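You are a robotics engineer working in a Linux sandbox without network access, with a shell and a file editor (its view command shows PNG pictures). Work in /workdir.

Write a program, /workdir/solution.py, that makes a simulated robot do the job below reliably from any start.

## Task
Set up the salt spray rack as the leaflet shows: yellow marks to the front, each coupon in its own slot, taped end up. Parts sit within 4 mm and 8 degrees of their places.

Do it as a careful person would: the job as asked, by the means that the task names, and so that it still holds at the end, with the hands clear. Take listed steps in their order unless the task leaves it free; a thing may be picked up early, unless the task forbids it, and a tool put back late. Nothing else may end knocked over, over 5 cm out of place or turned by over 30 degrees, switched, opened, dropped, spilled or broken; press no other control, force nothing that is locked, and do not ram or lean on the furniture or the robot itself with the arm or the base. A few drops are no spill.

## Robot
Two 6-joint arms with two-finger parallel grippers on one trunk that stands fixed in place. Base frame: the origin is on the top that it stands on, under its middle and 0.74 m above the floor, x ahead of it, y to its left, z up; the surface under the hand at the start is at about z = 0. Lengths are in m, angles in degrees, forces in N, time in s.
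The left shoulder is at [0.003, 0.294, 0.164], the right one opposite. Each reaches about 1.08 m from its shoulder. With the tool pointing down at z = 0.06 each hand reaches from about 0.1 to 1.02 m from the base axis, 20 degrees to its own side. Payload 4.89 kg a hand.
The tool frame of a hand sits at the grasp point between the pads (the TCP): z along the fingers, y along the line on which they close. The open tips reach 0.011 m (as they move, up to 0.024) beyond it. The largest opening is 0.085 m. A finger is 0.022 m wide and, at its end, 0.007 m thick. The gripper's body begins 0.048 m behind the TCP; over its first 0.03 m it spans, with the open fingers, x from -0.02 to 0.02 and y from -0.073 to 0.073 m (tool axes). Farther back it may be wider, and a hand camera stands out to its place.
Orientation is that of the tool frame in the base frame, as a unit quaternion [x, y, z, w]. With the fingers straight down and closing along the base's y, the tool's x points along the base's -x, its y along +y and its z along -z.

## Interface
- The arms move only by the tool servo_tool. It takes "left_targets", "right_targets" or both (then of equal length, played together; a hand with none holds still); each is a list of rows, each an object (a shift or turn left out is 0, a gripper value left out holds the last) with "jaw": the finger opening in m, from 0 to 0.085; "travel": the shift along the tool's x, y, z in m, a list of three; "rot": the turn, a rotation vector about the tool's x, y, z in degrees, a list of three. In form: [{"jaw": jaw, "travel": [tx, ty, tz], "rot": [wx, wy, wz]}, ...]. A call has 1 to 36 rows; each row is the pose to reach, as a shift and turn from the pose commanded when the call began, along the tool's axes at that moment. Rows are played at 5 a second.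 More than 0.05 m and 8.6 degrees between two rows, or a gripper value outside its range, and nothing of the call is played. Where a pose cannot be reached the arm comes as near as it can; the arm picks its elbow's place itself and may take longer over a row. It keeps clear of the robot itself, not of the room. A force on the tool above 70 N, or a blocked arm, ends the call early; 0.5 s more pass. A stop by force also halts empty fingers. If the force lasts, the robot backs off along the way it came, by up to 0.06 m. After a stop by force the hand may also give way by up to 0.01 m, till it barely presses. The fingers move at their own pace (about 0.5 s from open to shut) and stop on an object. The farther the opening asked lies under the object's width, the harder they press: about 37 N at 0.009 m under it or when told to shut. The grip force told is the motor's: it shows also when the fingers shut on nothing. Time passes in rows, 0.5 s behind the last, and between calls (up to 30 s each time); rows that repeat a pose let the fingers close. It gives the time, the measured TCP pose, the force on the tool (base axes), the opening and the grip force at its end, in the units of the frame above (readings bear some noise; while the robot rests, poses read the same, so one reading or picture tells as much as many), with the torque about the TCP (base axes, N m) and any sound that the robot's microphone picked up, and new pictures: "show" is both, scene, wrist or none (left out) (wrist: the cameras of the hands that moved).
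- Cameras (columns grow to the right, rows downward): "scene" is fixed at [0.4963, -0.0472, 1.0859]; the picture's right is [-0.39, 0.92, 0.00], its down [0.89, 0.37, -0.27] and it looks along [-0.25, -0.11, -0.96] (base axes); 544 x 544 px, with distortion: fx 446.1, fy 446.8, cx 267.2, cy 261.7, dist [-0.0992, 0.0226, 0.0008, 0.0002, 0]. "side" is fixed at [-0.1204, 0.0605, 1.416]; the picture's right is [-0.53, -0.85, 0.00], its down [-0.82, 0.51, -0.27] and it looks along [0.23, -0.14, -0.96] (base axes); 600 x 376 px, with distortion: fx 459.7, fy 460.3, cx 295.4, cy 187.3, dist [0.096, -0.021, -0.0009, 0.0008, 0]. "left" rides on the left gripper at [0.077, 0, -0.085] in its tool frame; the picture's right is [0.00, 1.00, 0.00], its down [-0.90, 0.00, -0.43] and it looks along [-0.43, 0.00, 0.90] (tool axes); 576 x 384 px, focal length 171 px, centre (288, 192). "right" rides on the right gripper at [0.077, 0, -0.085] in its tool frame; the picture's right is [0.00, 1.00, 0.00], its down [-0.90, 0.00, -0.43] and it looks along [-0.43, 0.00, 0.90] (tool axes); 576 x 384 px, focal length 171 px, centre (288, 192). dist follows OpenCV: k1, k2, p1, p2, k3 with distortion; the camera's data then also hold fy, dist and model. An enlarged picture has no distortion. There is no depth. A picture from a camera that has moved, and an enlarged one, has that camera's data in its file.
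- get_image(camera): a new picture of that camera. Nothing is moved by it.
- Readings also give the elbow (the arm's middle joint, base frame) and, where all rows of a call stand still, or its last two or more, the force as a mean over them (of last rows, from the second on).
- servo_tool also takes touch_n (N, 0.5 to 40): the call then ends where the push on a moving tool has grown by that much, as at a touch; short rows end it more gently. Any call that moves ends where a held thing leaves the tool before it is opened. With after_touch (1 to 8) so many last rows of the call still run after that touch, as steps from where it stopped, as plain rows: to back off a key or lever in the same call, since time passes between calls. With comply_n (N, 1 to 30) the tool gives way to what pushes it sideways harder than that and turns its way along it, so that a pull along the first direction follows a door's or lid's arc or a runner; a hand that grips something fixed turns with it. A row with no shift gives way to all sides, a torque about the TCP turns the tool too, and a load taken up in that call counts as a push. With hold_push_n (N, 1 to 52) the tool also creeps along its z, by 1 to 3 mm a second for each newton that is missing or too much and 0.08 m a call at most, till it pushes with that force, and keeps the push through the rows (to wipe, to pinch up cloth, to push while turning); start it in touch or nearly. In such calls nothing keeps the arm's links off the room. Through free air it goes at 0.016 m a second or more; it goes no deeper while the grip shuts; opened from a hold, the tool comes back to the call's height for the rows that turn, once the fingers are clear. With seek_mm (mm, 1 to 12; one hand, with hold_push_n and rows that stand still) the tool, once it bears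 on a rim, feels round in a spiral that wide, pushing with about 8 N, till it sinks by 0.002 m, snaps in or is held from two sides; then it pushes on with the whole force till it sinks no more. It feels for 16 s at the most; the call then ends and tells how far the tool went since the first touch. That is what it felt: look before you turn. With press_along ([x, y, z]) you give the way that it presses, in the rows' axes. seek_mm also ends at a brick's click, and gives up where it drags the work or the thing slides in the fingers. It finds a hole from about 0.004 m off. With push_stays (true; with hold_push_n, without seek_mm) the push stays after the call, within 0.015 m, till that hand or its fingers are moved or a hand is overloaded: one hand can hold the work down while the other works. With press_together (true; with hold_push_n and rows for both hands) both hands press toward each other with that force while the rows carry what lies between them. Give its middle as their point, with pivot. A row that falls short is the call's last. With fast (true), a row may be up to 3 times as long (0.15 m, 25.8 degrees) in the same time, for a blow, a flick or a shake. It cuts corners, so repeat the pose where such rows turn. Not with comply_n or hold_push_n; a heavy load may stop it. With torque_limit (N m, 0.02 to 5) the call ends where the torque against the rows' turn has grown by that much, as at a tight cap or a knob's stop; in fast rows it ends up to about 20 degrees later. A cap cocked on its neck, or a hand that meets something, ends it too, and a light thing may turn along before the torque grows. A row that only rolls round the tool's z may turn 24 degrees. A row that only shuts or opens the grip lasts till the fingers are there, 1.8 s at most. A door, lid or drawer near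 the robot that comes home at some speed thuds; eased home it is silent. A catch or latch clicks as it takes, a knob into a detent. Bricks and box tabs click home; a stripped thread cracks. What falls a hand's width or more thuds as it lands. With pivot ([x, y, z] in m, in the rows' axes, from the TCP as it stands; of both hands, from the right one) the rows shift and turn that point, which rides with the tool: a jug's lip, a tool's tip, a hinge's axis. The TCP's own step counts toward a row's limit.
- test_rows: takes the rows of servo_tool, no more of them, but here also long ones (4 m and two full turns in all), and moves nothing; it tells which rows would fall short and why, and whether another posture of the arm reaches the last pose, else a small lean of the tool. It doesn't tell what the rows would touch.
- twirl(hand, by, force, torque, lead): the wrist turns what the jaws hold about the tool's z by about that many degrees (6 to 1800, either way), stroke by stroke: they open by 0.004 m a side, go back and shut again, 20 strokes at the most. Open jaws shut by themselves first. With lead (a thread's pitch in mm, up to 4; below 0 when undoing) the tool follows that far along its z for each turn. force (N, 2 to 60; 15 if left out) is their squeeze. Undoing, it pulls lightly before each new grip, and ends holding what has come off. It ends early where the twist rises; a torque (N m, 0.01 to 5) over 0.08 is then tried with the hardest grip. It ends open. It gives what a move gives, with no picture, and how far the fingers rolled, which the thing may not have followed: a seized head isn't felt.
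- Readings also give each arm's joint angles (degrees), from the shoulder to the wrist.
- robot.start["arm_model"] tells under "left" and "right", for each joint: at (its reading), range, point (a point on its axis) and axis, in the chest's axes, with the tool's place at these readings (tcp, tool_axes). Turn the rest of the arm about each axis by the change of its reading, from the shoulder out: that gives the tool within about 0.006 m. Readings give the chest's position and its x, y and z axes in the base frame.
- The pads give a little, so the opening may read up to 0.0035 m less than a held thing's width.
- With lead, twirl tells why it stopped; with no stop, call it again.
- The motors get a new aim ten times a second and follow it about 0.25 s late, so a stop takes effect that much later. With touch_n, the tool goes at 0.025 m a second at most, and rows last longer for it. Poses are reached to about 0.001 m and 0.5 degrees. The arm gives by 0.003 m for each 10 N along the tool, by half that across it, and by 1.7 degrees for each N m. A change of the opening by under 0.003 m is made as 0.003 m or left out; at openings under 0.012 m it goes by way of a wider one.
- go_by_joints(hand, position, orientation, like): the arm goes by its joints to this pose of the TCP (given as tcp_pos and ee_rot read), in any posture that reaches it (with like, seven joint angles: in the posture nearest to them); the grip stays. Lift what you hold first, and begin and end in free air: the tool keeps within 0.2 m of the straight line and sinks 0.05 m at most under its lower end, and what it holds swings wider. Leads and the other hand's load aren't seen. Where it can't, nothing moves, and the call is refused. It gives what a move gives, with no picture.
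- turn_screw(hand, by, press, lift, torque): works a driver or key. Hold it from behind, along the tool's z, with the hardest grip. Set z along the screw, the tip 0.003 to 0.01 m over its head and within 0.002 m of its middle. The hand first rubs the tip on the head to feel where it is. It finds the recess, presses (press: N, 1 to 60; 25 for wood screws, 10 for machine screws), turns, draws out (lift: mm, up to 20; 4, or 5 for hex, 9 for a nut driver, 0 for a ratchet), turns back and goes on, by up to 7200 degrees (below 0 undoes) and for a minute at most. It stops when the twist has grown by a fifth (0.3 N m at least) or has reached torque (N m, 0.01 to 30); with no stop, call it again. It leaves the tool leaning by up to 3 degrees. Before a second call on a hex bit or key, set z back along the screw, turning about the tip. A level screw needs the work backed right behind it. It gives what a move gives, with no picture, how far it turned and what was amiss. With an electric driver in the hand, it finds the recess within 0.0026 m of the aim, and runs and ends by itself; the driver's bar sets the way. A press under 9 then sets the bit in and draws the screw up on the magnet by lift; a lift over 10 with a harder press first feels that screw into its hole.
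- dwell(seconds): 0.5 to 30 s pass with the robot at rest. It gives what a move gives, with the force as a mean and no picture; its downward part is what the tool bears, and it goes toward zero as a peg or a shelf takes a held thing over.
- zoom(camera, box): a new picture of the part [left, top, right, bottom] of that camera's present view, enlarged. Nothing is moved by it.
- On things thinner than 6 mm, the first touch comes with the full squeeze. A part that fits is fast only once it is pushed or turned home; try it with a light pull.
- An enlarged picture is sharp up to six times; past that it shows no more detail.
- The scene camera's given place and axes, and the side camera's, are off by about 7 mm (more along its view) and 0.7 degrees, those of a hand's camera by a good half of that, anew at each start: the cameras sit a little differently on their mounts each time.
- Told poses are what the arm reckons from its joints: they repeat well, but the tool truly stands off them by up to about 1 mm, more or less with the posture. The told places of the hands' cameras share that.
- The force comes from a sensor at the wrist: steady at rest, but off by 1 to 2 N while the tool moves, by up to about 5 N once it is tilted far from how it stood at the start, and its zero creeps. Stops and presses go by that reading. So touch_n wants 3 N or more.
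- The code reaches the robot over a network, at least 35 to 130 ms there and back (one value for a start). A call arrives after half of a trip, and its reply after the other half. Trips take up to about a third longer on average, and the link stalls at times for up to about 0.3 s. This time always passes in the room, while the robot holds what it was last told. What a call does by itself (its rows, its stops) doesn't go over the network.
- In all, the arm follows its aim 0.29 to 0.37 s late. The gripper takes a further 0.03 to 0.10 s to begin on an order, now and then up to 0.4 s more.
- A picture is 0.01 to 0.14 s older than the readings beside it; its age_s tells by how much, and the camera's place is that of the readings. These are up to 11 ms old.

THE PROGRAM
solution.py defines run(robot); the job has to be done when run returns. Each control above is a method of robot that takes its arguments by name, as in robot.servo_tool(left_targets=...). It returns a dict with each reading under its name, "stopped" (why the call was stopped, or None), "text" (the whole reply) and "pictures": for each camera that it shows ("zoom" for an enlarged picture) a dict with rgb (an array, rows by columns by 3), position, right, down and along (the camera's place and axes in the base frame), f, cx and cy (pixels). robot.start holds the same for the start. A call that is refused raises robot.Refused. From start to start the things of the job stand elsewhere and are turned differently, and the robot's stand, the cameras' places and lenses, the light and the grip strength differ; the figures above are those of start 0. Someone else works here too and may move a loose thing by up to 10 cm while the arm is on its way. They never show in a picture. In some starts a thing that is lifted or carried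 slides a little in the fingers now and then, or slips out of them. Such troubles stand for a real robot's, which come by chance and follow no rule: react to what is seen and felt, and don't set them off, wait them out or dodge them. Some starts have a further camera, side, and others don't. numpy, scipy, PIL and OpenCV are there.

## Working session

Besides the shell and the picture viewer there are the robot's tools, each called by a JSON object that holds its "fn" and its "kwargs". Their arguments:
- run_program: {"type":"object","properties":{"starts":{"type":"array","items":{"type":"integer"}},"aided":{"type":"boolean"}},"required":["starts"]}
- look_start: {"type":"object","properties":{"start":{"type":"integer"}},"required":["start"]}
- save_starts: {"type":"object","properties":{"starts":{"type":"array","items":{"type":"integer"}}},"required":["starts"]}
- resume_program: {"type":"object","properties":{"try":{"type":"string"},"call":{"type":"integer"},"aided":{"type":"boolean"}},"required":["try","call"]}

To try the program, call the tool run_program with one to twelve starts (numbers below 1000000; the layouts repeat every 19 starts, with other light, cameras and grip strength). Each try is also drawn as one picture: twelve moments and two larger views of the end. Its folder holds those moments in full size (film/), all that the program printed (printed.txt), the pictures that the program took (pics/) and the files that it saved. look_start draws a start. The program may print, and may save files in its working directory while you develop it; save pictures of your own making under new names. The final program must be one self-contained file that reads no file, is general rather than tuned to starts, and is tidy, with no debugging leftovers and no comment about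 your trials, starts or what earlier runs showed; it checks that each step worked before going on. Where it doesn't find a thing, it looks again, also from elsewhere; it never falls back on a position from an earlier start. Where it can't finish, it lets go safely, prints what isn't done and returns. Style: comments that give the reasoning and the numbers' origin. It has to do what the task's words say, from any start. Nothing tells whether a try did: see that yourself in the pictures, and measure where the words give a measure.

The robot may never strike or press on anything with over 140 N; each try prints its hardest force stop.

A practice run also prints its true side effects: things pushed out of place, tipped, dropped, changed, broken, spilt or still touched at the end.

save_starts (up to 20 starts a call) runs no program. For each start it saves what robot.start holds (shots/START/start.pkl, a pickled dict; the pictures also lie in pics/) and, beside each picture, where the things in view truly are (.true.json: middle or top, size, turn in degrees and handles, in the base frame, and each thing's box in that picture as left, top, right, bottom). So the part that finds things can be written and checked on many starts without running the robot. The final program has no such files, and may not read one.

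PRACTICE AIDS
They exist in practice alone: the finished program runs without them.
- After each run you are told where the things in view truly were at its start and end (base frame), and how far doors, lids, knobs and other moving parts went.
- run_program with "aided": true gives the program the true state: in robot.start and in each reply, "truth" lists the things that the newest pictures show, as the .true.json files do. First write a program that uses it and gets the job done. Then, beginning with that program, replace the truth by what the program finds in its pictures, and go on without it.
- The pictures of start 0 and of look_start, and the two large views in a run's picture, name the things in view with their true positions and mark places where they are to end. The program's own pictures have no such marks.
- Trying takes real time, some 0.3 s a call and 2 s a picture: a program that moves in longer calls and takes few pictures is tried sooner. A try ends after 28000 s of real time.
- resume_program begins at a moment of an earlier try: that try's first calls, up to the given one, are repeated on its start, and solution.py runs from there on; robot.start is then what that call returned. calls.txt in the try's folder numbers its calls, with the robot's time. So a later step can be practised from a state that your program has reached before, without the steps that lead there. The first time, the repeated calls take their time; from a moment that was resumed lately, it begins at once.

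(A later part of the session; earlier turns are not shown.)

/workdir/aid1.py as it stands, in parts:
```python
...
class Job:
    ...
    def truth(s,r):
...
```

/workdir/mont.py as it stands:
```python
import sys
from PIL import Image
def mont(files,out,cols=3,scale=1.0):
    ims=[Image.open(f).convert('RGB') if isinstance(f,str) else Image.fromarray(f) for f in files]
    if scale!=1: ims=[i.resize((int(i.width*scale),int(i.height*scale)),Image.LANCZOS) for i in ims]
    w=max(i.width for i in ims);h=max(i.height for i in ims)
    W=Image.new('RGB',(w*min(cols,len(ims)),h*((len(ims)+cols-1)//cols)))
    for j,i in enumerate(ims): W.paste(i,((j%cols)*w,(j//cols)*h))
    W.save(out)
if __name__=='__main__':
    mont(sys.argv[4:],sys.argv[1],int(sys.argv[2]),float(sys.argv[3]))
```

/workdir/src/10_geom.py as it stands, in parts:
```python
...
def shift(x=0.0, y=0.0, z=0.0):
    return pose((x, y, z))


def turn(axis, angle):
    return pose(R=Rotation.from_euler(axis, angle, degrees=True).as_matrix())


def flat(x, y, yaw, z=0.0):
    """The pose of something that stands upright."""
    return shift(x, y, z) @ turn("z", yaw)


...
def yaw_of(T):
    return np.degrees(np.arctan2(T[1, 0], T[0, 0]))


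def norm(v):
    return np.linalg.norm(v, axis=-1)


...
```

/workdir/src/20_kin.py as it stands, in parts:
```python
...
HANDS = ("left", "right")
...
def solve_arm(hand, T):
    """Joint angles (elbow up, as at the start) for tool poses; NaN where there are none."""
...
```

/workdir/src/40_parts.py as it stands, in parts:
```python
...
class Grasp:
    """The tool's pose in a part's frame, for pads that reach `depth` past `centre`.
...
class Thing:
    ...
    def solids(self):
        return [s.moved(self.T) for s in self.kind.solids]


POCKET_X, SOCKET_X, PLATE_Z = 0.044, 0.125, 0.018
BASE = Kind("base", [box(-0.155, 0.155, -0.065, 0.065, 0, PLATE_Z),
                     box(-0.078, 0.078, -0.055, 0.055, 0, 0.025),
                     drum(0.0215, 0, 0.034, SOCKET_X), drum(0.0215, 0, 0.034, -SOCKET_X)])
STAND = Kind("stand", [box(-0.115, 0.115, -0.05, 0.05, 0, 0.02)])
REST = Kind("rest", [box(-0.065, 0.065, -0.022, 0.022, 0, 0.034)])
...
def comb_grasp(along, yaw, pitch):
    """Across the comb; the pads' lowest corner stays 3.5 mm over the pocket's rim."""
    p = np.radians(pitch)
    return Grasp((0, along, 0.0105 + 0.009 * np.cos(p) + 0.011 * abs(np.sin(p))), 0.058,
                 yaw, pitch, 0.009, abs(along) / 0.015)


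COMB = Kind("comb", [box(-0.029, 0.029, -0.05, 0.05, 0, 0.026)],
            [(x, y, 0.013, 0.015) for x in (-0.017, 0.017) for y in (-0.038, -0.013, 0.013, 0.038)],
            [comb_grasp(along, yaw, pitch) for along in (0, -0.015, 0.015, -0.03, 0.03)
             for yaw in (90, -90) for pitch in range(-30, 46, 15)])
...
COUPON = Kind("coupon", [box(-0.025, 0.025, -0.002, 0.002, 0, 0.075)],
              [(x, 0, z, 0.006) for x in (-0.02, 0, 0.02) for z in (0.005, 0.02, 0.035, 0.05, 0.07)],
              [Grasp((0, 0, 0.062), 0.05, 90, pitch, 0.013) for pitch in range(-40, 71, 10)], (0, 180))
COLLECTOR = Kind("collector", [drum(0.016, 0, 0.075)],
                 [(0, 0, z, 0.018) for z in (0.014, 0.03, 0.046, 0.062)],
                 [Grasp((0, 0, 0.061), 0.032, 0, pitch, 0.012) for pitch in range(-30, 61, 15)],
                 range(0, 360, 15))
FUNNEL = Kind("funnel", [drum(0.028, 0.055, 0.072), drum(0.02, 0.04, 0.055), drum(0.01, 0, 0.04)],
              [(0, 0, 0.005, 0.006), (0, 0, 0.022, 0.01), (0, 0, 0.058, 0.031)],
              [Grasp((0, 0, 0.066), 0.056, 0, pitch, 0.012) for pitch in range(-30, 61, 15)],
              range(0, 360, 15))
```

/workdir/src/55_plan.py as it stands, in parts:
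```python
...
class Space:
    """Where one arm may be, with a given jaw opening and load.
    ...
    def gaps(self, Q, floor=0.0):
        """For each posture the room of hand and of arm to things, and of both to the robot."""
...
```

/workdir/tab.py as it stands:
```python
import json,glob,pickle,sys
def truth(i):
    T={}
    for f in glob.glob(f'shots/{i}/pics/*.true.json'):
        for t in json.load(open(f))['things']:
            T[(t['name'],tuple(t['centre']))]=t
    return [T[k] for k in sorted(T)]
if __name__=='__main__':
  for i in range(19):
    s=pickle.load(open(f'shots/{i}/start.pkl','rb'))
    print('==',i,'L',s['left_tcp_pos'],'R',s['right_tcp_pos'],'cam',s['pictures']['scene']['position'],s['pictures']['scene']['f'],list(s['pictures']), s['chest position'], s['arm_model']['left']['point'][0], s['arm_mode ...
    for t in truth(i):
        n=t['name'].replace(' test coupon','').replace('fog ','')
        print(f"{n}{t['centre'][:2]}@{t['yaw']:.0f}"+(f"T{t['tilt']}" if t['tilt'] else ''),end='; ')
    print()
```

View /workdir/v/a.png

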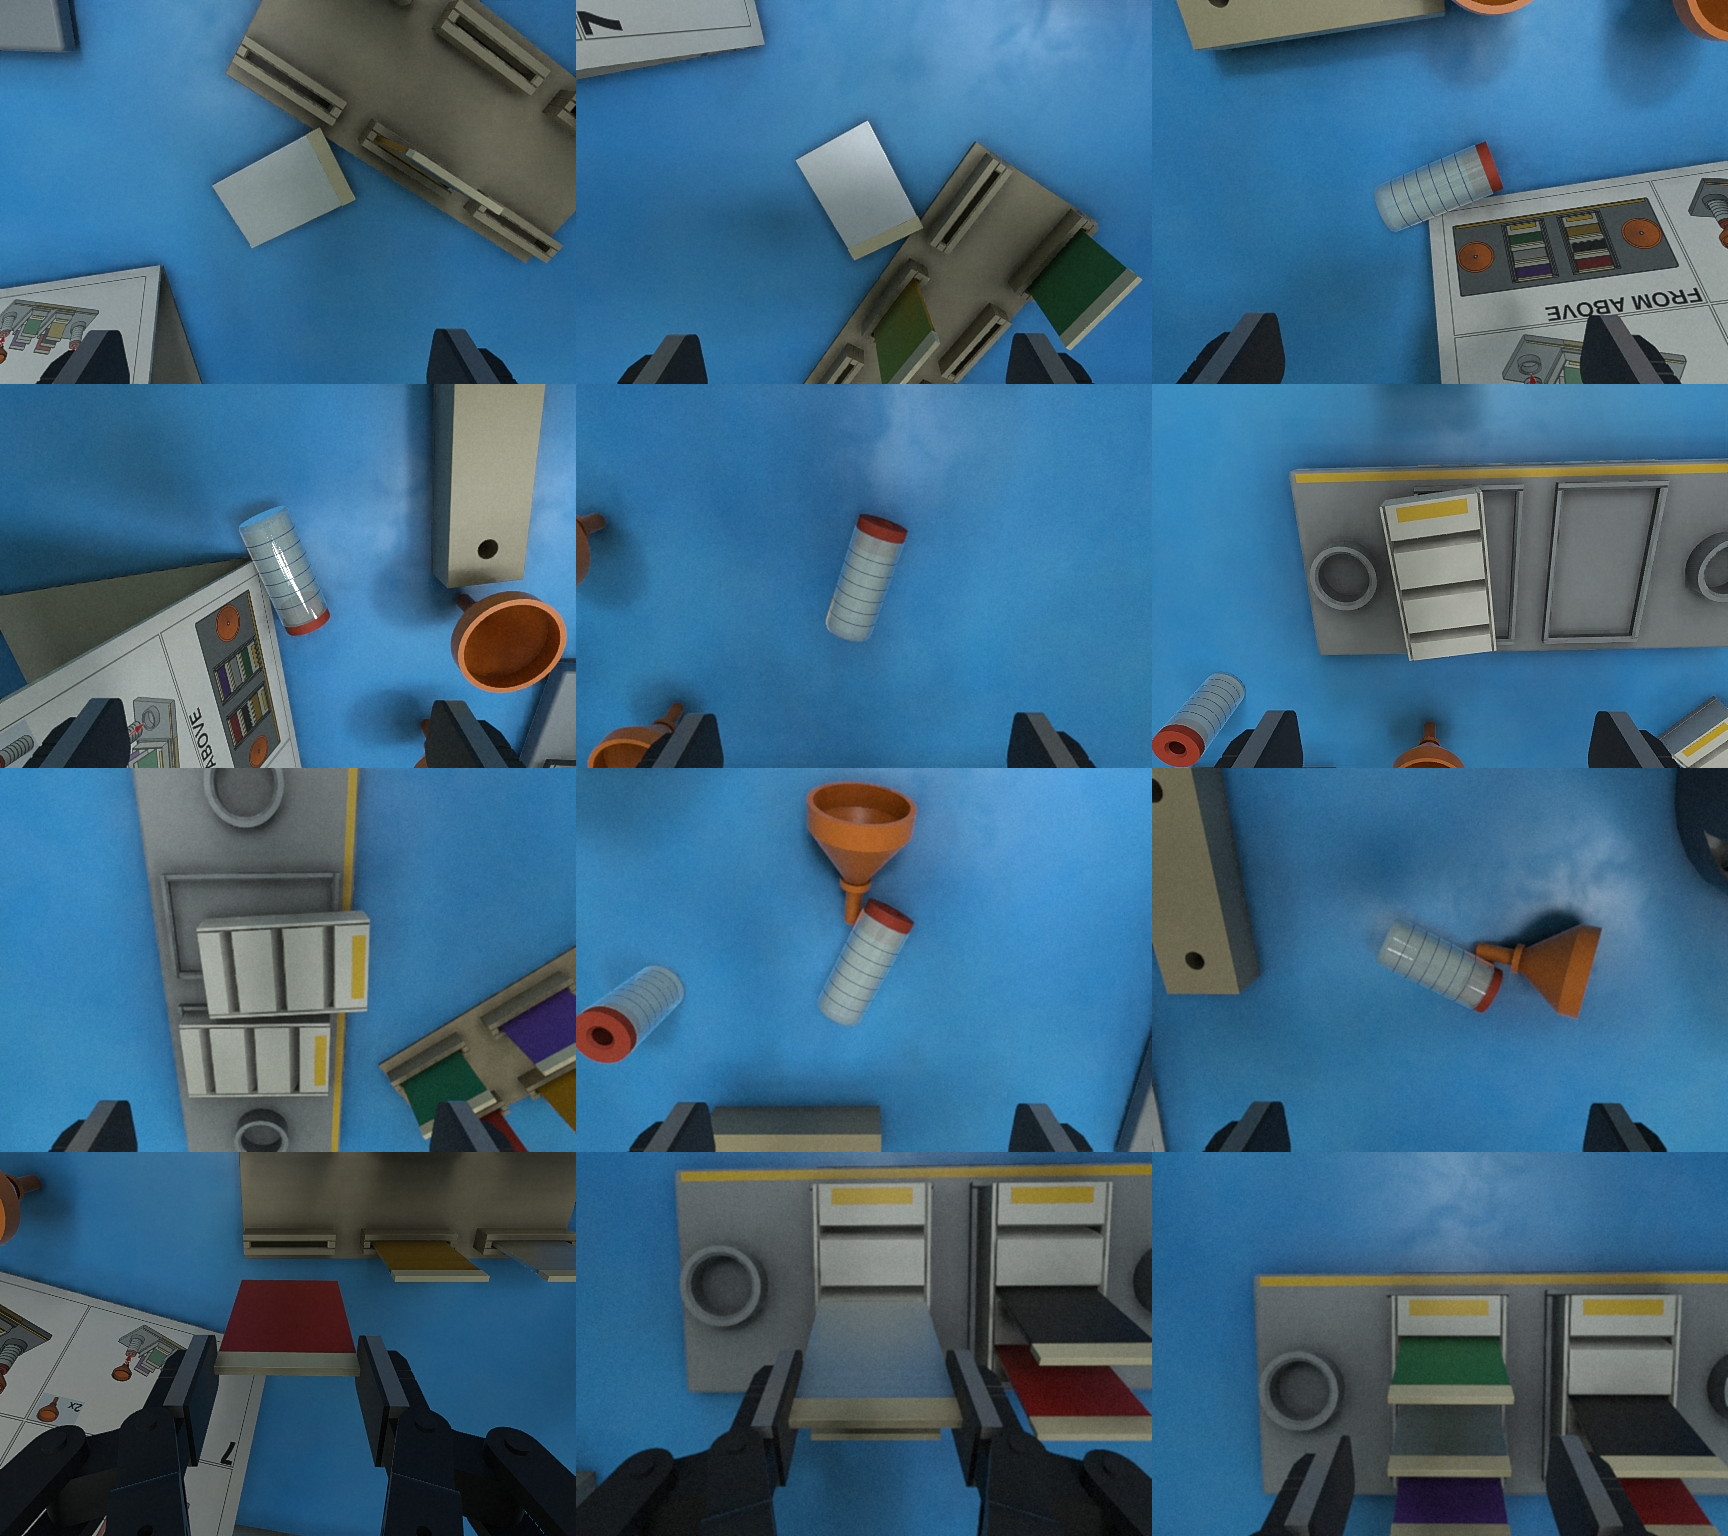

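```bash
cd /workdir && cat > why.py <<'E'
from dev import *
import sys
exec(''.join(open(f'src/{f}.py').read() for f in('10_geom','20_kin','30_solids','40_parts','50_arms','55_plan')))
KINDS={'stand':STAND,'coupon':COUPON,'comb':COMB,'collector':COLLECTOR,'rest':REST,'funnel':FUNNEL,'base':BASE,'leaflet':LEAFLET}
def layout(i):
    W=[];rest=None
    for t in truth(i):
        k=[k for k in KINDS if k in t['name']][0]
        if k=='stand': continue
        W.append(Thing(KINDS[k],flat(*t['centre'][:2],t['yaw'],t['foot_top_z'][0]),t['name'].split()[0] if k=='coupon' else k))
        if k=='rest': rest=t['centre']
    c=[w.T for w in W if w.kind is COUPON];W.append(Thing(STAND,flat(*np.mean([x[:2,3] for x in c],0),yaw_of(c[0]))))
    rest={14:(.36,-.21),10:(.41,-.26)}.get(i,rest)
    return W,(rest[0]+.33,rest[1]+.96,rest[1]-.375)
def table(i,kind,T,gone=(),grasps=None):
    W,walls=layout(i);T=T(W) if callable(T) else T
    sol=[s for w in W if w.name not in gone and norm(w.T[:3,3]-T[:3,3])>.003 for s in w.solids()]
    for h in HANDS:
        out=[]
        for name,g in grasps:
            for k,a in enumerate(kind.alike):
                A=T@a@g.T;Ts=np.array([A,A@shift(z=-.05),shift(z=.03)@A]);Q=solve_arm(h,Ts)
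                if np.isnan(Q).any(): continue
                G=Space(h,g.width+.01,sol,walls).gaps(Q).min(0);out.append((G.min(),name,k,(G*1e3).round().tolist(),Q[0].round().tolist()))
        out.sort(key=lambda o:-o[0])
        for o in out[:3]: print('  ',h,*o[1:])
by=lambda n:(lambda W:[w for w in W if w.name==n][0].T)
if __name__=='__main__':
    CG=[(('e',p),Grasp((0,0,.062),.05,90,p,.013)) for p in range(-70,71,10)]+[(('f',p),Grasp((0,0,.064),.003,0,p,.01)) for p in range(-70,71,10)]
    for i in(2,9,16):
        print(i,'black');table(i,COUPON,by('black'),('red','purple','nickel'),CG)
    slot=lambda x,k:(lambda W:by('base')(W)@shift(x*POCKET_X,.03*k-.0036,.024)@turn('x',-20))
    for i,x,k in((17,-1,1),(17,-1,0),(17,-1,-1),(14,-1,1),(14,-1,0),(14,-1,-1),(14,1,1)):
        print(i,x,k);table(i,COUPON,slot(x,k),(),CG)
    MG=[((a,y,p),comb_grasp(a,y,p)) for a in(-.03,-.015,0,.015,.03) for y in(90,-90) for p in range(-45,46,15)]
    for i in(14,17):
      for x in(-1,1):
        print(i,'comb',x);table(i,COMB,lambda W:by('base')(W)@shift(x*.044,0,.018),('comb',),MG)
E
python3 why.py
```

```text
2 black
   left ('f', 40) 0 [30.0, 50.0, 25.0] [54.0, -16.0, 146.0, 96.0, 112.0, -29.0]
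   left ('f', 50) 0 [20.0, 44.0, 25.0] [58.0, -5.0, 142.0, 91.0, 114.0, -22.0]
   left ('f', -30) 1 [22.0, 9.0, 19.0] [49.0, -28.0, 150.0, 99.0, 109.0, 143.0]
   right ('f', -20) 1 [36.0, 50.0, 11.0] [73.0, 31.0, 100.0, 150.0, 84.0, -16.0]
   right ('f', -30) 1 [22.0, 50.0, 11.0] [72.0, 30.0, 107.0, 166.0, 81.0, -16.0]
   right ('f', 40) 0 [30.0, 50.0, 11.0] [71.0, 32.0, 113.0, 183.0, 78.0, 165.0]
9 black
   left ('e', 60) 0 [6.0, 33.0, -5.0] [-29.0, 1.0, 142.0, 84.0, 106.0, -10.0]
   left ('e', 50) 0 [16.0, 31.0, -5.0] [-31.0, -10.0, 146.0, 88.0, 106.0, -14.0]
   left ('e', -50) 1 [16.0, 31.0, -5.0] [-31.0, -10.0, 146.0, 88.0, 106.0, 166.0]
   right ('e', -20) 1 [33.0, 50.0, -21.0] [68.0, 60.0, 39.0, 88.0, 73.0, -123.0]
   right ('e', -30) 1 [32.0, 50.0, -21.0] [66.0, 64.0, 31.0, 77.0, 66.0, -128.0]
   right ('f', 60) 0 [-1.0, 9.0, -23.0] [64.0, 50.0, 95.0, 199.0, 59.0, 160.0]
16 black
   left ('f', 40) 0 [29.0, 45.0, 25.0] [45.0, -12.0, 142.0, 93.0, 105.0, -19.0]
   left ('f', 50) 0 [19.0, 43.0, 25.0] [47.0, -2.0, 138.0, 88.0, 106.0, -14.0]
   left ('f', -30) 1 [21.0, 2.0, 25.0] [42.0, -23.0, 147.0, 97.0, 103.0, 156.0]
   right ('f', -20) 1 [36.0, 50.0, 25.0] [70.0, 29.0, 101.0, 146.0, 77.0, -39.0]
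   right ('f', 40) 0 [29.0, 50.0, 25.0] [64.0, 30.0, 113.0, 174.0, 62.0, 141.0]
   right ('f', -30) 1 [21.0, 50.0, 25.0] [67.0, 29.0, 108.0, 159.0, 70.0, -40.0]
17 -1 1
   left ('e', -60) 0 [43.0, 50.0, 25.0] [49.0, -17.0, 145.0, 94.0, 112.0, 151.0]
   left ('e', 60) 1 [43.0, 50.0, 25.0] [49.0, -17.0, 145.0, 94.0, 112.0, -29.0]
   left ('e', 70) 1 [43.0, 50.0, 25.0] [52.0, -7.0, 141.0, 89.0, 114.0, -22.0]
   right ('e', -40) 0 [44.0, 45.0, 13.0] [71.0, 30.0, 99.0, 147.0, 82.0, -22.0]
   right ('e', -50) 0 [43.0, 45.0, 13.0] [70.0, 30.0, 106.0, 163.0, 78.0, -22.0]
   right ('e', -60) 0 [43.0, 45.0, 12.0] [68.0, 31.0, 112.0, 180.0, 73.0, -21.0]
17 -1 0
   left ('e', -50) 0 [43.0, 50.0, 25.0] [48.0, -21.0, 145.0, 99.0, 107.0, 147.0]
   left ('e', -40) 0 [44.0, 50.0, 25.0] [42.0, -32.0, 150.0, 103.0, 103.0, 139.0]
   left ('e', 50) 1 [43.0, 50.0, 25.0] [48.0, -21.0, 145.0, 99.0, 107.0, -33.0]
   right ('e', -50) 0 [43.0, 45.0, 25.0] [68.0, 27.0, 111.0, 165.0, 77.0, -24.0]
   right ('e', -40) 0 [44.0, 45.0, 25.0] [70.0, 27.0, 104.0, 149.0, 82.0, -24.0]
   right ('e', -30) 0 [45.0, 45.0, 25.0] [72.0, 29.0, 96.0, 134.0, 86.0, -23.0]
17 -1 -1
   left ('e', -50) 0 [36.0, 50.0, 25.0] [52.0, -15.0, 141.0, 101.0, 106.0, 150.0]
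   left ('e', -40) 0 [44.0, 50.0, 25.0] [47.0, -25.0, 146.0, 106.0, 102.0, 144.0]
   left ('e', -30) 0 [45.0, 50.0, 25.0] [40.0, -36.0, 151.0, 108.0, 97.0, 135.0]
   right ('e', -50) 0 [36.0, 45.0, 25.0] [67.0, 24.0, 116.0, 167.0, 76.0, -25.0]
   right ('e', -40) 0 [44.0, 45.0, 25.0] [69.0, 24.0, 109.0, 151.0, 81.0, -25.0]
   right ('e', -30) 0 [45.0, 45.0, 25.0] [71.0, 25.0, 101.0, 136.0, 86.0, -24.0]
14 -1 1
   left ('e', -60) 0 [43.0, 50.0, 25.0] [59.0, -7.0, 137.0, 93.0, 107.0, 158.0]
   left ('e', -50) 0 [43.0, 50.0, 25.0] [55.0, -16.0, 142.0, 99.0, 105.0, 153.0]
   left ('e', -40) 0 [44.0, 50.0, 25.0] [51.0, -26.0, 147.0, 104.0, 101.0, 147.0]
   right ('e', -60) 0 [43.0, 50.0, 25.0] [68.0, 26.0, 122.0, 185.0, 73.0, -21.0]
   right ('e', -50) 0 [43.0, 50.0, 25.0] [69.0, 24.0, 116.0, 168.0, 78.0, -22.0]
   right ('e', -40) 0 [44.0, 50.0, 25.0] [71.0, 24.0, 109.0, 152.0, 82.0, -22.0]
14 -1 0
   left ('e', -50) 0 [43.0, 50.0, 25.0] [58.0, -11.0, 138.0, 100.0, 103.0, 155.0]
   left ('e', -40) 0 [44.0, 50.0, 25.0] [54.0, -20.0, 143.0, 106.0, 100.0, 150.0]
   left ('e', -30) 0 [45.0, 50.0, 25.0] [49.0, -30.0, 149.0, 111.0, 96.0, 144.0]
   right ('e', -50) 0 [43.0, 50.0, 25.0] [68.0, 21.0, 121.0, 169.0, 77.0, -23.0]
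   right ('e', -40) 0 [44.0, 50.0, 25.0] [70.0, 20.0, 114.0, 153.0, 82.0, -23.0]
   right ('e', -30) 0 [45.0, 50.0, 25.0] [72.0, 22.0, 107.0, 138.0, 86.0, -22.0]
14 -1 -1
   left ('e', -40) 0 [44.0, 50.0, 25.0] [57.0, -14.0, 140.0, 108.0, 99.0, 153.0]
   left ('e', -30) 0 [45.0, 50.0, 25.0] [53.0, -22.0, 145.0, 115.0, 95.0, 148.0]
   left ('e', -20) 0 [45.0, 50.0, 25.0] [47.0, -32.0, 151.0, 119.0, 90.0, 141.0]
   right ('e', -40) 0 [44.0, 50.0, 25.0] [69.0, 17.0, 119.0, 155.0, 82.0, -24.0]
   right ('e', -30) 0 [45.0, 50.0, 25.0] [70.0, 19.0, 112.0, 140.0, 86.0, -23.0]
   right ('e', -20) 0 [45.0, 50.0, 25.0] [72.0, 22.0, 104.0, 125.0, 90.0, -22.0]
14 1 1
   left ('e', -70) 0 [43.0, 50.0, 25.0] [49.0, 4.0, 131.0, 91.0, 117.0, 154.0]
   left ('e', -60) 0 [43.0, 50.0, 25.0] [46.0, -4.0, 136.0, 99.0, 114.0, 147.0]
   left ('e', -50) 0 [43.0, 50.0, 25.0] [42.0, -12.0, 140.0, 106.0, 110.0, 140.0]
   right ('e', -70) 0 [43.0, 50.0, 25.0] [57.0, 32.0, 122.0, 197.0, 62.0, -26.0]
   right ('e', -60) 0 [43.0, 50.0, 25.0] [59.0, 27.0, 118.0, 180.0, 68.0, -28.0]
   right ('e', -50) 0 [43.0, 50.0, 25.0] [61.0, 25.0, 113.0, 164.0, 74.0, -29.0]
14 comb -1
   left (0.03, -90, 30) 0 [7.0, 50.0, 25.0] [57.0, -7.0, 143.0, 109.0, 104.0, -25.0]
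   left (-0.015, 90, -30) 0 [7.0, 50.0, 11.0] [61.0, -0.0, 136.0, 108.0, 102.0, 158.0]
   left (0.03, 90, -30) 0 [7.0, 50.0, 25.0] [57.0, -7.0, 143.0, 109.0, 104.0, 155.0]
   right (0.015, -90, 30) 0 [7.0, 50.0, 25.0] [68.0, 25.0, 123.0, 176.0, 77.0, 157.0]
   right (-0.015, -90, 30) 0 [7.0, 50.0, 25.0] [66.0, 23.0, 128.0, 178.0, 76.0, 155.0]
   right (0.03, -90, 30) 0 [7.0, 50.0, 24.0] [69.0, 27.0, 121.0, 175.0, 78.0, 158.0]
14 comb 1
   left (-0.03, 90, -30) 0 [7.0, 50.0, 25.0] [50.0, 4.0, 132.0, 111.0, 107.0, 148.0]
   left (-0.03, -90, 30) 0 [7.0, 50.0, 25.0] [50.0, 4.0, 132.0, 111.0, 107.0, -32.0]
   left (0, -90, 30) 0 [7.0, 50.0, 25.0] [48.0, 0.0, 137.0, 113.0, 108.0, -34.0]
   right (0.015, -90, 30) 0 [7.0, 50.0, 25.0] [59.0, 27.0, 119.0, 171.0, 73.0, 149.0]
   right (-0.03, 90, -30) 0 [7.0, 50.0, 25.0] [56.0, 23.0, 126.0, 174.0, 72.0, -34.0]
   right (0, -90, 30) 0 [7.0, 50.0, 25.0] [58.0, 26.0, 122.0, 172.0, 73.0, 148.0]
17 comb -1
   left (0.015, 90, -30) 0 [7.0, 50.0, 25.0] [49.0, -14.0, 148.0, 109.0, 107.0, 147.0]
   left (0.015, -90, 30) 0 [7.0, 50.0, 25.0] [49.0, -14.0, 148.0, 109.0, 107.0, -33.0]
   left (-0.015, -90, 30) 0 [7.0, 50.0, 25.0] [52.0, -9.0, 144.0, 110.0, 106.0, -29.0]
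   right (-0.03, -90, 30) 0 [7.0, 45.0, 25.0] [66.0, 27.0, 120.0, 174.0, 76.0, 154.0]
   right (-0.015, -90, 30) 0 [7.0, 45.0, 25.0] [67.0, 28.0, 118.0, 173.0, 76.0, 155.0]
   right (0.03, -90, 30) 0 [7.0, 45.0, 20.0] [69.0, 32.0, 110.0, 170.0, 77.0, 157.0]
17 comb 1
   left (0, 90, -30) 0 [7.0, 50.0, 25.0] [38.0, -6.0, 144.0, 116.0, 112.0, 137.0]
   left (0, -90, 30) 0 [7.0, 50.0, 25.0] [38.0, -6.0, 144.0, 116.0, 112.0, -43.0]
   left (-0.03, 90, -30) 0 [7.0, 50.0, 25.0] [41.0, -2.0, 140.0, 115.0, 110.0, 140.0]
   right (-0.03, 90, -30) 0 [7.0, 45.0, 25.0] [57.0, 29.0, 116.0, 169.0, 72.0, -34.0]
   right (-0.03, -90, 30) 0 [7.0, 45.0, 25.0] [57.0, 29.0, 116.0, 169.0, 72.0, 146.0]
   right (0, -90, 30) 0 [7.0, 45.0, 25.0] [59.0, 31.0, 111.0, 167.0, 73.0, 148.0]
```

```bash
cd /workdir && ls && wc -l src/*.py *.py && cat src/10_geom.py src/20_kin.py src/30_solids.py src/40_parts.py
```

```text
E12r.pkl
aid1.py
chk.py
chk2.py
chk3.py
chk4.py
dev.py
e1.py
e2.py
exp_common.py
f2.py
f3.py
f4.py
fake.py
feas.py
fitdims.py
mont.py
pics
runs
shots
solution.py
src
start0
tab.py
v
why.py
    82 src/10_geom.py
    73 src/20_kin.py
   131 src/30_solids.py
    68 src/40_parts.py
    73 src/50_arms.py
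   124 src/55_plan.py
   168 aid1.py
    12 chk.py
    16 chk2.py
    24 chk3.py
     7 chk4.py
    37 dev.py
    50 e1.py
    36 e2.py
    53 exp_common.py
    15 f2.py
    28 f3.py
    16 f4.py
    26 fake.py
    61 feas.py
    71 fitdims.py
    11 mont.py
   719 solution.py
    15 tab.py
    38 why.py
  1954 total
import cv2
import numpy as np
from scipy.optimize import least_squares
from scipy.spatial.transform import Rotation

# ------------------------------------------------------------------ poses
# A pose is a 4 x 4 matrix; lengths are in m, angles in degrees.


def pose(p=(0, 0, 0), R=None):
    T = np.eye(4)
    T[:3, 3] = p
    if R is not None:
        T[:3, :3] = R
    return T


def shift(x=0.0, y=0.0, z=0.0):
    return pose((x, y, z))


def turn(axis, angle):
    return pose(R=Rotation.from_euler(axis, angle, degrees=True).as_matrix())


def flat(x, y, yaw, z=0.0):
    """The pose of something that stands upright."""
    return shift(x, y, z) @ turn("z", yaw)


def small(v):
    """The pose for a shift v[:3] and a rotation vector v[3:] (radians)."""
    return pose(v[:3], cv2.Rodrigues(np.asarray(v[3:6], float))[0])


def inv(T):
    return pose(-T[:3, :3].T @ T[:3, 3], T[:3, :3].T)


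def apply(T, P):
    return np.asarray(P, float) @ T[:3, :3].T + T[:3, 3]


def rotvec(T):
    return Rotation.from_matrix(T[:3, :3]).as_rotvec(degrees=True)


def yaw_of(T):
    return np.degrees(np.arctan2(T[1, 0], T[0, 0]))


def norm(v):
    return np.linalg.norm(v, axis=-1)


def unit(v):
    v = np.asarray(v, float)
    return v / np.maximum(norm(v), 1e-12)[..., None]


def angle(a, b):
    return np.degrees(np.arccos(np.clip(unit(a) @ unit(b), -1, 1)))


def gap(A, B):
    """How far apart two poses are: (m, degrees)."""
    return norm(A[:3, 3] - B[:3, 3]), norm(rotvec(inv(A) @ B))


def between(A, B, t):
    R = Rotation.from_rotvec(t * rotvec(inv(A) @ B), degrees=True).as_matrix()
    return pose(A[:3, 3] + t * (B[:3, 3] - A[:3, 3]), A[:3, :3] @ R)


def frame(p, z, x):
    """The pose at p with this z axis and the x axis as near to x as can be."""
    z = unit(z)
    x = unit(np.asarray(x, float) - z * (z @ np.asarray(x, float)))
    return pose(p, np.column_stack([x, np.cross(z, x), z]))


DOWN = turn("y", 180)  # the tool's fingers straight down


# ------------------------------------------------------------------ the arms
# Link lengths are those of robot.start["arm_model"] with its joints turned to
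# zero. The left arm is the mirror image of the right one. q holds the six
# moving joints (the third of the seven readings is always 0).
HANDS = ("left", "right")
MIRROR = {"left": np.array([1.0, -1.0, 1.0]), "right": np.ones(3)}
ARM_FOOT = np.array([0.06, -0.42, 0.164])
UPPER, FORE, ASIDE, WRIST, TOOL = 0.425, 0.392, 0.134, 0.100, 0.242
# The joints' ranges less a few degrees; the fifth also keeps off its two
# singular postures (0 and 180) and the elbow off the stretched one.
Q_LOW = np.array([-160.0, -90.0, 14.0, -60.0, 15.0, -171.0])
Q_HIGH = np.array([160.0, 105.0, 161.0, 265.0, 165.0, 171.0])
UP = np.array([0.0, 0.0, 1.0])


def other(hand):
    return "left" if hand == "right" else "right"


def skeleton(hand, Q):
    """For rows of joint angles: the tool poses and the links' axes as capsules."""
    q1, q2, q3, q4, q5, q6 = np.radians(np.atleast_2d(Q)).T[:, :, None]
    u = np.cos(q1) * [1, 0, 0] + np.sin(q1) * [0, 1, 0]
    a = np.cross(UP, u)
    elbow = ARM_FOOT + UPPER * (np.sin(q2) * u + np.cos(q2) * UP)
    wrist = elbow + FORE * (np.sin(q2 + q3) * u + np.cos(q2 + q3) * UP)
    pitch = q2 + q3 - q4
    link = np.cos(pitch) * u - np.sin(pitch) * UP
    z = np.cos(q5) * a + np.sin(q5) * np.cross(a, link)
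    x = -np.cos(q6) * link - np.sin(q6) * np.cross(z, link)
    hub = wrist + ASIDE * a + WRIST * link
    ends = np.stack([
        ARM_FOOT - 0.10 * UP + 0 * a, ARM_FOOT + 0.02 * UP + 0 * a,  # foot
        ARM_FOOT + 0 * a, ARM_FOOT + 0.155 * a,                      # shoulder
        ARM_FOOT + 0.138 * a, elbow + 0.138 * a,                     # upper arm
        elbow + 0.155 * a, elbow + 0.02 * a,                         # elbow
        elbow + 0.007 * a, wrist + 0.007 * a,                        # forearm
        wrist - 0.02 * a, wrist + ASIDE * a,                         # wrist 1
        wrist + ASIDE * a - 0.03 * link, hub,                        # wrist 2
        hub - 0.03 * z, hub + 0.10 * z], 1)                          # wrist 3
    m = MIRROR[hand]
    T = np.zeros((len(u), 4, 4))
    T[:, :3, 0], T[:, :3, 2], T[:, :3, 3], T[:, 3, 3] = x * m, z * m, (hub + TOOL * z) * m, 1
    T[:, :3, 1] = np.cross(T[:, :3, 2], T[:, :3, 0])
    return T, (ends * m).reshape(len(u), -1, 2, 3)


LINK_RADII = np.array([0.070, 0.064, 0.054, 0.062, 0.043, 0.044, 0.044, 0.042])


def solve_arm(hand, T):
    """Joint angles (elbow up, as at the start) for tool poses; NaN where there are none."""
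    T = np.reshape(T, (-1, 4, 4))
    m = MIRROR[hand]
    x, z = T[:, :3, 0] * m, T[:, :3, 2] * m
    hub = T[:, :3, 3] * m - TOOL * z - ARM_FOOT
    with np.errstate(invalid="ignore", divide="ignore"):
        q1 = np.arctan2(hub[:, 1], hub[:, 0]) - np.arcsin(ASIDE / np.hypot(hub[:, 0], hub[:, 1]))
        u = np.stack([np.cos(q1), np.sin(q1), 0 * q1], 1)
        a = np.cross(UP, u)
        q5 = np.arccos(np.clip(np.sum(z * a, 1), -1, 1))
        link = unit(np.cross(z, a))
        pitch = np.arctan2(-link[:, 2], np.sum(link * u, 1))
        wrist = hub - WRIST * link
        r, h = np.sum(wrist * u, 1), wrist[:, 2]
        q3 = np.arccos((r * r + h * h - UPPER ** 2 - FORE ** 2) / (2 * UPPER * FORE))
        q2 = np.arctan2(r, h) - np.arctan2(FORE * np.sin(q3), UPPER + FORE * np.cos(q3))
        q6 = np.arctan2(-np.sum(x * np.cross(z, link), 1), -np.sum(x * link, 1))
    Q = np.degrees(np.stack([q1, q2, q3, q2 + q3 - pitch, q5, q6], 1))
    Q[~np.all((Q >= Q_LOW) & (Q <= Q_HIGH), 1)] = np.nan
    return Q


# ------------------------------------------------------------------ solids
class Solid:
    """A box or an upright cylinder about the pose T, grown all round by `skin`."""

    def __init__(self, T, half, skin=0.0, round_=False):
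        self.T, self.half, self.skin, self.round = T, np.asarray(half, float), skin, round_
        self.reach = np.abs(T[:3, :3]) @ self.half + skin

    def moved(self, T, skin=0.0):
        return Solid(T @ self.T, self.half, self.skin + skin, self.round)

    def distance(self, P):
        d = np.abs((P - self.T[:3, 3]) @ self.T[:3, :3])
        if self.round:
            d = np.stack([np.hypot(d[..., 0], d[..., 1]), d[..., 2]], -1) - self.half[1:]
        else:
            d = d - self.half
        return norm(np.maximum(d, 0)) + np.minimum(d.max(-1), 0) - self.skin

    def blocks(self, eye, P):
        """Which of the sight lines from `eye` to the points P pass through the solid."""
        a = (eye - self.T[:3, 3]) @ self.T[:3, :3]
        d = (P - eye) @ self.T[:3, :3] + 1e-12
        h = self.half + self.skin
        t = (np.stack([-h, h])[:, None] - a) / d
        near, far = t.min(0), t.max(0)
        if self.round:
            A, B = np.sum(d[:, :2] ** 2, 1), d[:, :2] @ a[:2]
            root = B * B - A * (a[:2] @ a[:2] - h[0] ** 2)
            s = np.sqrt(np.maximum(root, 0))
            near[:, 0], far[:, 0] = (-B - s) / A, np.where(root > 0, (-B + s) / A, -1)
        return np.maximum(near.max(1), 0) < np.minimum(far.min(1), 1)


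def box(x0, x1, y0, y1, z0, z1, skin=0.0):
    return Solid(shift((x0 + x1) / 2, (y0 + y1) / 2, (z0 + z1) / 2),
                 ((x1 - x0) / 2, (y1 - y0) / 2, (z1 - z0) / 2), skin)


def drum(r, z0, z1, x=0.0, y=0.0):
    return Solid(shift(x, y, (z0 + z1) / 2), (r, r, (z1 - z0) / 2), round_=True)


def rod(a, b, r):
    a, b = np.asarray(a, float), np.asarray(b, float)
    T = frame((a + b) / 2, b - a + 1e-9, (0.6, 0.7, 0.123))
    return Solid(T, (0, 0, norm(b - a) / 2), r, round_=True)


FAR = 0.05  # clearances are not told apart beyond this


def clearance(solids, P, r):
    """The least gap between the solids and spheres (P: n x m x 3, radii r), for each of the n."""
    r = np.broadcast_to(r, P.shape[:2])
    least = np.full(P.shape[:2], FAR)
    low, high = (P - r[..., None]).min(0) - FAR, (P + r[..., None]).max(0) + FAR
    for s in solids:
        m = np.all((s.T[:3, 3] + s.reach > low) & (s.T[:3, 3] - s.reach < high), 1)
        if m.any():
            least[:, m] = np.minimum(least[:, m], s.distance(P[:, m]) - r[:, m])
    return least.min(1)


# ------------------------------------------------------------------ the robot's body
# The camera mast between the arms (foot, plate, pole, head), measured in pictures.
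MAST = [drum(0.048, 0, 0.08), box(-0.118, 0.078, -0.028, 0.028, 0.07, 0.112),
        rod((-0.005, 0, 0.10), (-0.155, 0, 0.75), 0.024), box(-0.19, -0.05, -0.10, 0.10, 0.75, 0.97)]
FOOT = {hand: drum(0.078, 0, 0.10, *(ARM_FOOT * MIRROR[hand])[:2]) for hand in HANDS}
OPEN = 0.085


def tip_reach(jaw):
    """How far the tips stand beyond the TCP: they swing on links 57.5 mm long."""
    return np.sqrt(0.0575 ** 2 - (0.037 - (OPEN - jaw) / 2) ** 2) - 0.033


def hand_spheres(jaw):
    """The gripper as spheres (x, y, z, r in the tool frame); the first PADS are the fingers."""
    w, t = jaw / 2, tip_reach(jaw)
    knuckle = np.array([w + 0.024, t - 0.052])
    corner = np.array([np.interp(jaw, [0, 0.032, OPEN], v)
                       for v in ([0.052, 0.058, 0.062], [-0.062, -0.070, -0.084])])
    side = [(x, w + 0.0036, t - 0.0036, 0.0036) for x in (-0.0078, 0, 0.0078)]
    side += [(x, w + 0.0068, t - z, 0.0068) for x in (-0.005, 0.005)
             for z in (0.012, 0.019, 0.026, 0.033)]
    pads = [(x, s * y, z, r) for s in (-1, 1) for x, y, z, r in side]
    side = [(x, w + y, t - z, 0.008) for x in (-0.0065, 0.0065)
            for y, z in ((0.008, 0.043), (0.016, 0.051), (0.024, 0.051))]
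    side += [(0, *(knuckle + k * (corner - knuckle)), 0.015) for k in (0.3, 0.65, 1)]
    side += [(x, 0.013 + k * (w - 0.006), -0.078 + k * (t + 0.032), 0.008)
             for x in (-0.012, 0.012) for k in (0.5, 0.75)]
    side += [(0, 0.015, -0.068, 0.022), (0, 0.028, -0.088, 0.022),   # palm
             (-0.041, 0.008, -0.094, 0.019), (-0.041, 0.008, -0.110, 0.019)]  # box at its back
    rest = [(x, s * y, z, r) for s in (-1, 1) for x, y, z, r in side]
    rest += [(0, 0, -0.128, 0.044), (0.052, 0, -0.114, 0.012), (0.081, 0, -0.098, 0.024)]  # camera
    return np.array(pads + rest)


PADS = 22
# The links that move, as spheres strung along their capsules.
_STRUNG = [(i, t) for i, n in enumerate((0, 5, 12, 5, 14, 6, 5, 5)) for t in np.linspace(0, 1, n)]
LINK_OF, ALONG = np.array([i for i, _ in _STRUNG]), np.array([t for _, t in _STRUNG])


def link_spheres(links):
    a, b = links[:, LINK_OF, 0], links[:, LINK_OF, 1]
    return a + ALONG[:, None] * (b - a), LINK_RADII[LINK_OF]


def carried(T, spheres):
    return spheres[:, :3] @ T[:, :3, :3].transpose(0, 2, 1) + T[:, None, :3, 3], spheres[:, 3]


def to_links(links, which, P, r):
    """The least gap between spheres and some links of the same arm, posture by posture."""
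    least = np.full(len(P), FAR)
    for i in which:
        a, d = links[:, i, :1], links[:, i, 1:] - links[:, i, :1]
        t = np.clip(np.sum((P - a) * d, -1) / np.sum(d * d, -1), 0, 1)
        least = np.minimum(least, (norm(P - a - t[..., None] * d) - r).min(1) - LINK_RADII[i])
    return least


def arm_solids(hand, q, spheres, skin=0.0):
    """An arm with its gripper, as an obstacle for the other arm or for a camera."""
    T, links = skeleton(hand, q)
    solids = [rod(a, b, r + skin) for (a, b), r in zip(links[0], LINK_RADII)]
    return solids + [Solid(T[0] @ shift(*s[:3]), (0, 0, 0), s[3] + skin, True) for s in spheres]


# ------------------------------------------------------------------ the things
# Sizes were measured in close pictures. Each thing's frame has its origin in the
# middle of its foot and z up; the front of base and comb (yellow mark) is -y.
class Grasp:
    """The tool's pose in a part's frame, for pads that reach `depth` past `centre`.

    The jaws close along the part's y turned by `yaw`; `pitch` leans the hand
    about that line, and above 0 brings its camera over the part."""

    def __init__(self, centre, width, yaw, pitch, depth, cost=0.0):
        self.T = (shift(*centre) @ turn("z", yaw) @ turn("y", pitch) @ DOWN
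                  @ shift(z=depth - tip_reach(width)))
        self.width, self.cost = width, cost + abs(pitch) / 30


class Kind:
    def __init__(self, name, solids, spheres=(), grasps=(), alike=(0,)):
        self.name, self.solids, self.grasps = name, solids, grasps
        self.spheres = np.array(spheres)               # its shape while it is carried
        self.alike = [turn("z", a) for a in alike]     # turns that leave it the same


class Thing:
    def __init__(self, kind, T=None, name=None):
        self.kind, self.T, self.name = kind, T, name or kind.name

    def solids(self):
        return [s.moved(self.T) for s in self.kind.solids]


POCKET_X, SOCKET_X, PLATE_Z = 0.044, 0.125, 0.018
BASE = Kind("base", [box(-0.155, 0.155, -0.065, 0.065, 0, PLATE_Z),
                     box(-0.078, 0.078, -0.055, 0.055, 0, 0.025),
                     drum(0.0215, 0, 0.034, SOCKET_X), drum(0.0215, 0, 0.034, -SOCKET_X)])
STAND = Kind("stand", [box(-0.115, 0.115, -0.05, 0.05, 0, 0.02)])
REST = Kind("rest", [box(-0.065, 0.065, -0.022, 0.022, 0, 0.034)])
# The leaflet leans back on its foot plate; it gets 10 mm more, being found less exactly.
SHEET = shift(0, -0.0965, 0.003) @ turn("x", -30)
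LEAFLET = Kind("leaflet", [box(-0.21, 0.21, 0, 0.05, 0, 0.3, 0.003).moved(SHEET),
                           box(-0.21, 0.21, -0.097, 0.097, 0, 0.006, 0.003),
                           box(-0.21, 0.21, 0.02, 0.097, 0, 0.2, 0.003)])


def comb_grasp(along, yaw, pitch):
    """Across the comb; the pads' lowest corner stays 3.5 mm over the pocket's rim."""
    p = np.radians(pitch)
    return Grasp((0, along, 0.0105 + 0.009 * np.cos(p) + 0.011 * abs(np.sin(p))), 0.058,
                 yaw, pitch, 0.009, abs(along) / 0.015)


COMB = Kind("comb", [box(-0.029, 0.029, -0.05, 0.05, 0, 0.026)],
            [(x, y, 0.013, 0.015) for x in (-0.017, 0.017) for y in (-0.038, -0.013, 0.013, 0.038)],
            [comb_grasp(along, yaw, pitch) for along in (0, -0.015, 0.015, -0.03, 0.03)
             for yaw in (90, -90) for pitch in range(-30, 46, 15)])
# A coupon is held by its edges, under the tape: its test faces stay clean.
COUPON = Kind("coupon", [box(-0.025, 0.025, -0.002, 0.002, 0, 0.075)],
              [(x, 0, z, 0.006) for x in (-0.02, 0, 0.02) for z in (0.005, 0.02, 0.035, 0.05, 0.07)],
              [Grasp((0, 0, 0.062), 0.05, 90, pitch, 0.013) for pitch in range(-40, 71, 10)], (0, 180))
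COLLECTOR = Kind("collector", [drum(0.016, 0, 0.075)],
                 [(0, 0, z, 0.018) for z in (0.014, 0.03, 0.046, 0.062)],
                 [Grasp((0, 0, 0.061), 0.032, 0, pitch, 0.012) for pitch in range(-30, 61, 15)],
                 range(0, 360, 15))
FUNNEL = Kind("funnel", [drum(0.028, 0.055, 0.072), drum(0.02, 0.04, 0.055), drum(0.01, 0, 0.04)],
              [(0, 0, 0.005, 0.006), (0, 0, 0.022, 0.01), (0, 0, 0.058, 0.031)],
              [Grasp((0, 0, 0.066), 0.056, 0, pitch, 0.012) for pitch in range(-30, 61, 15)],
              range(0, 360, 15))
```

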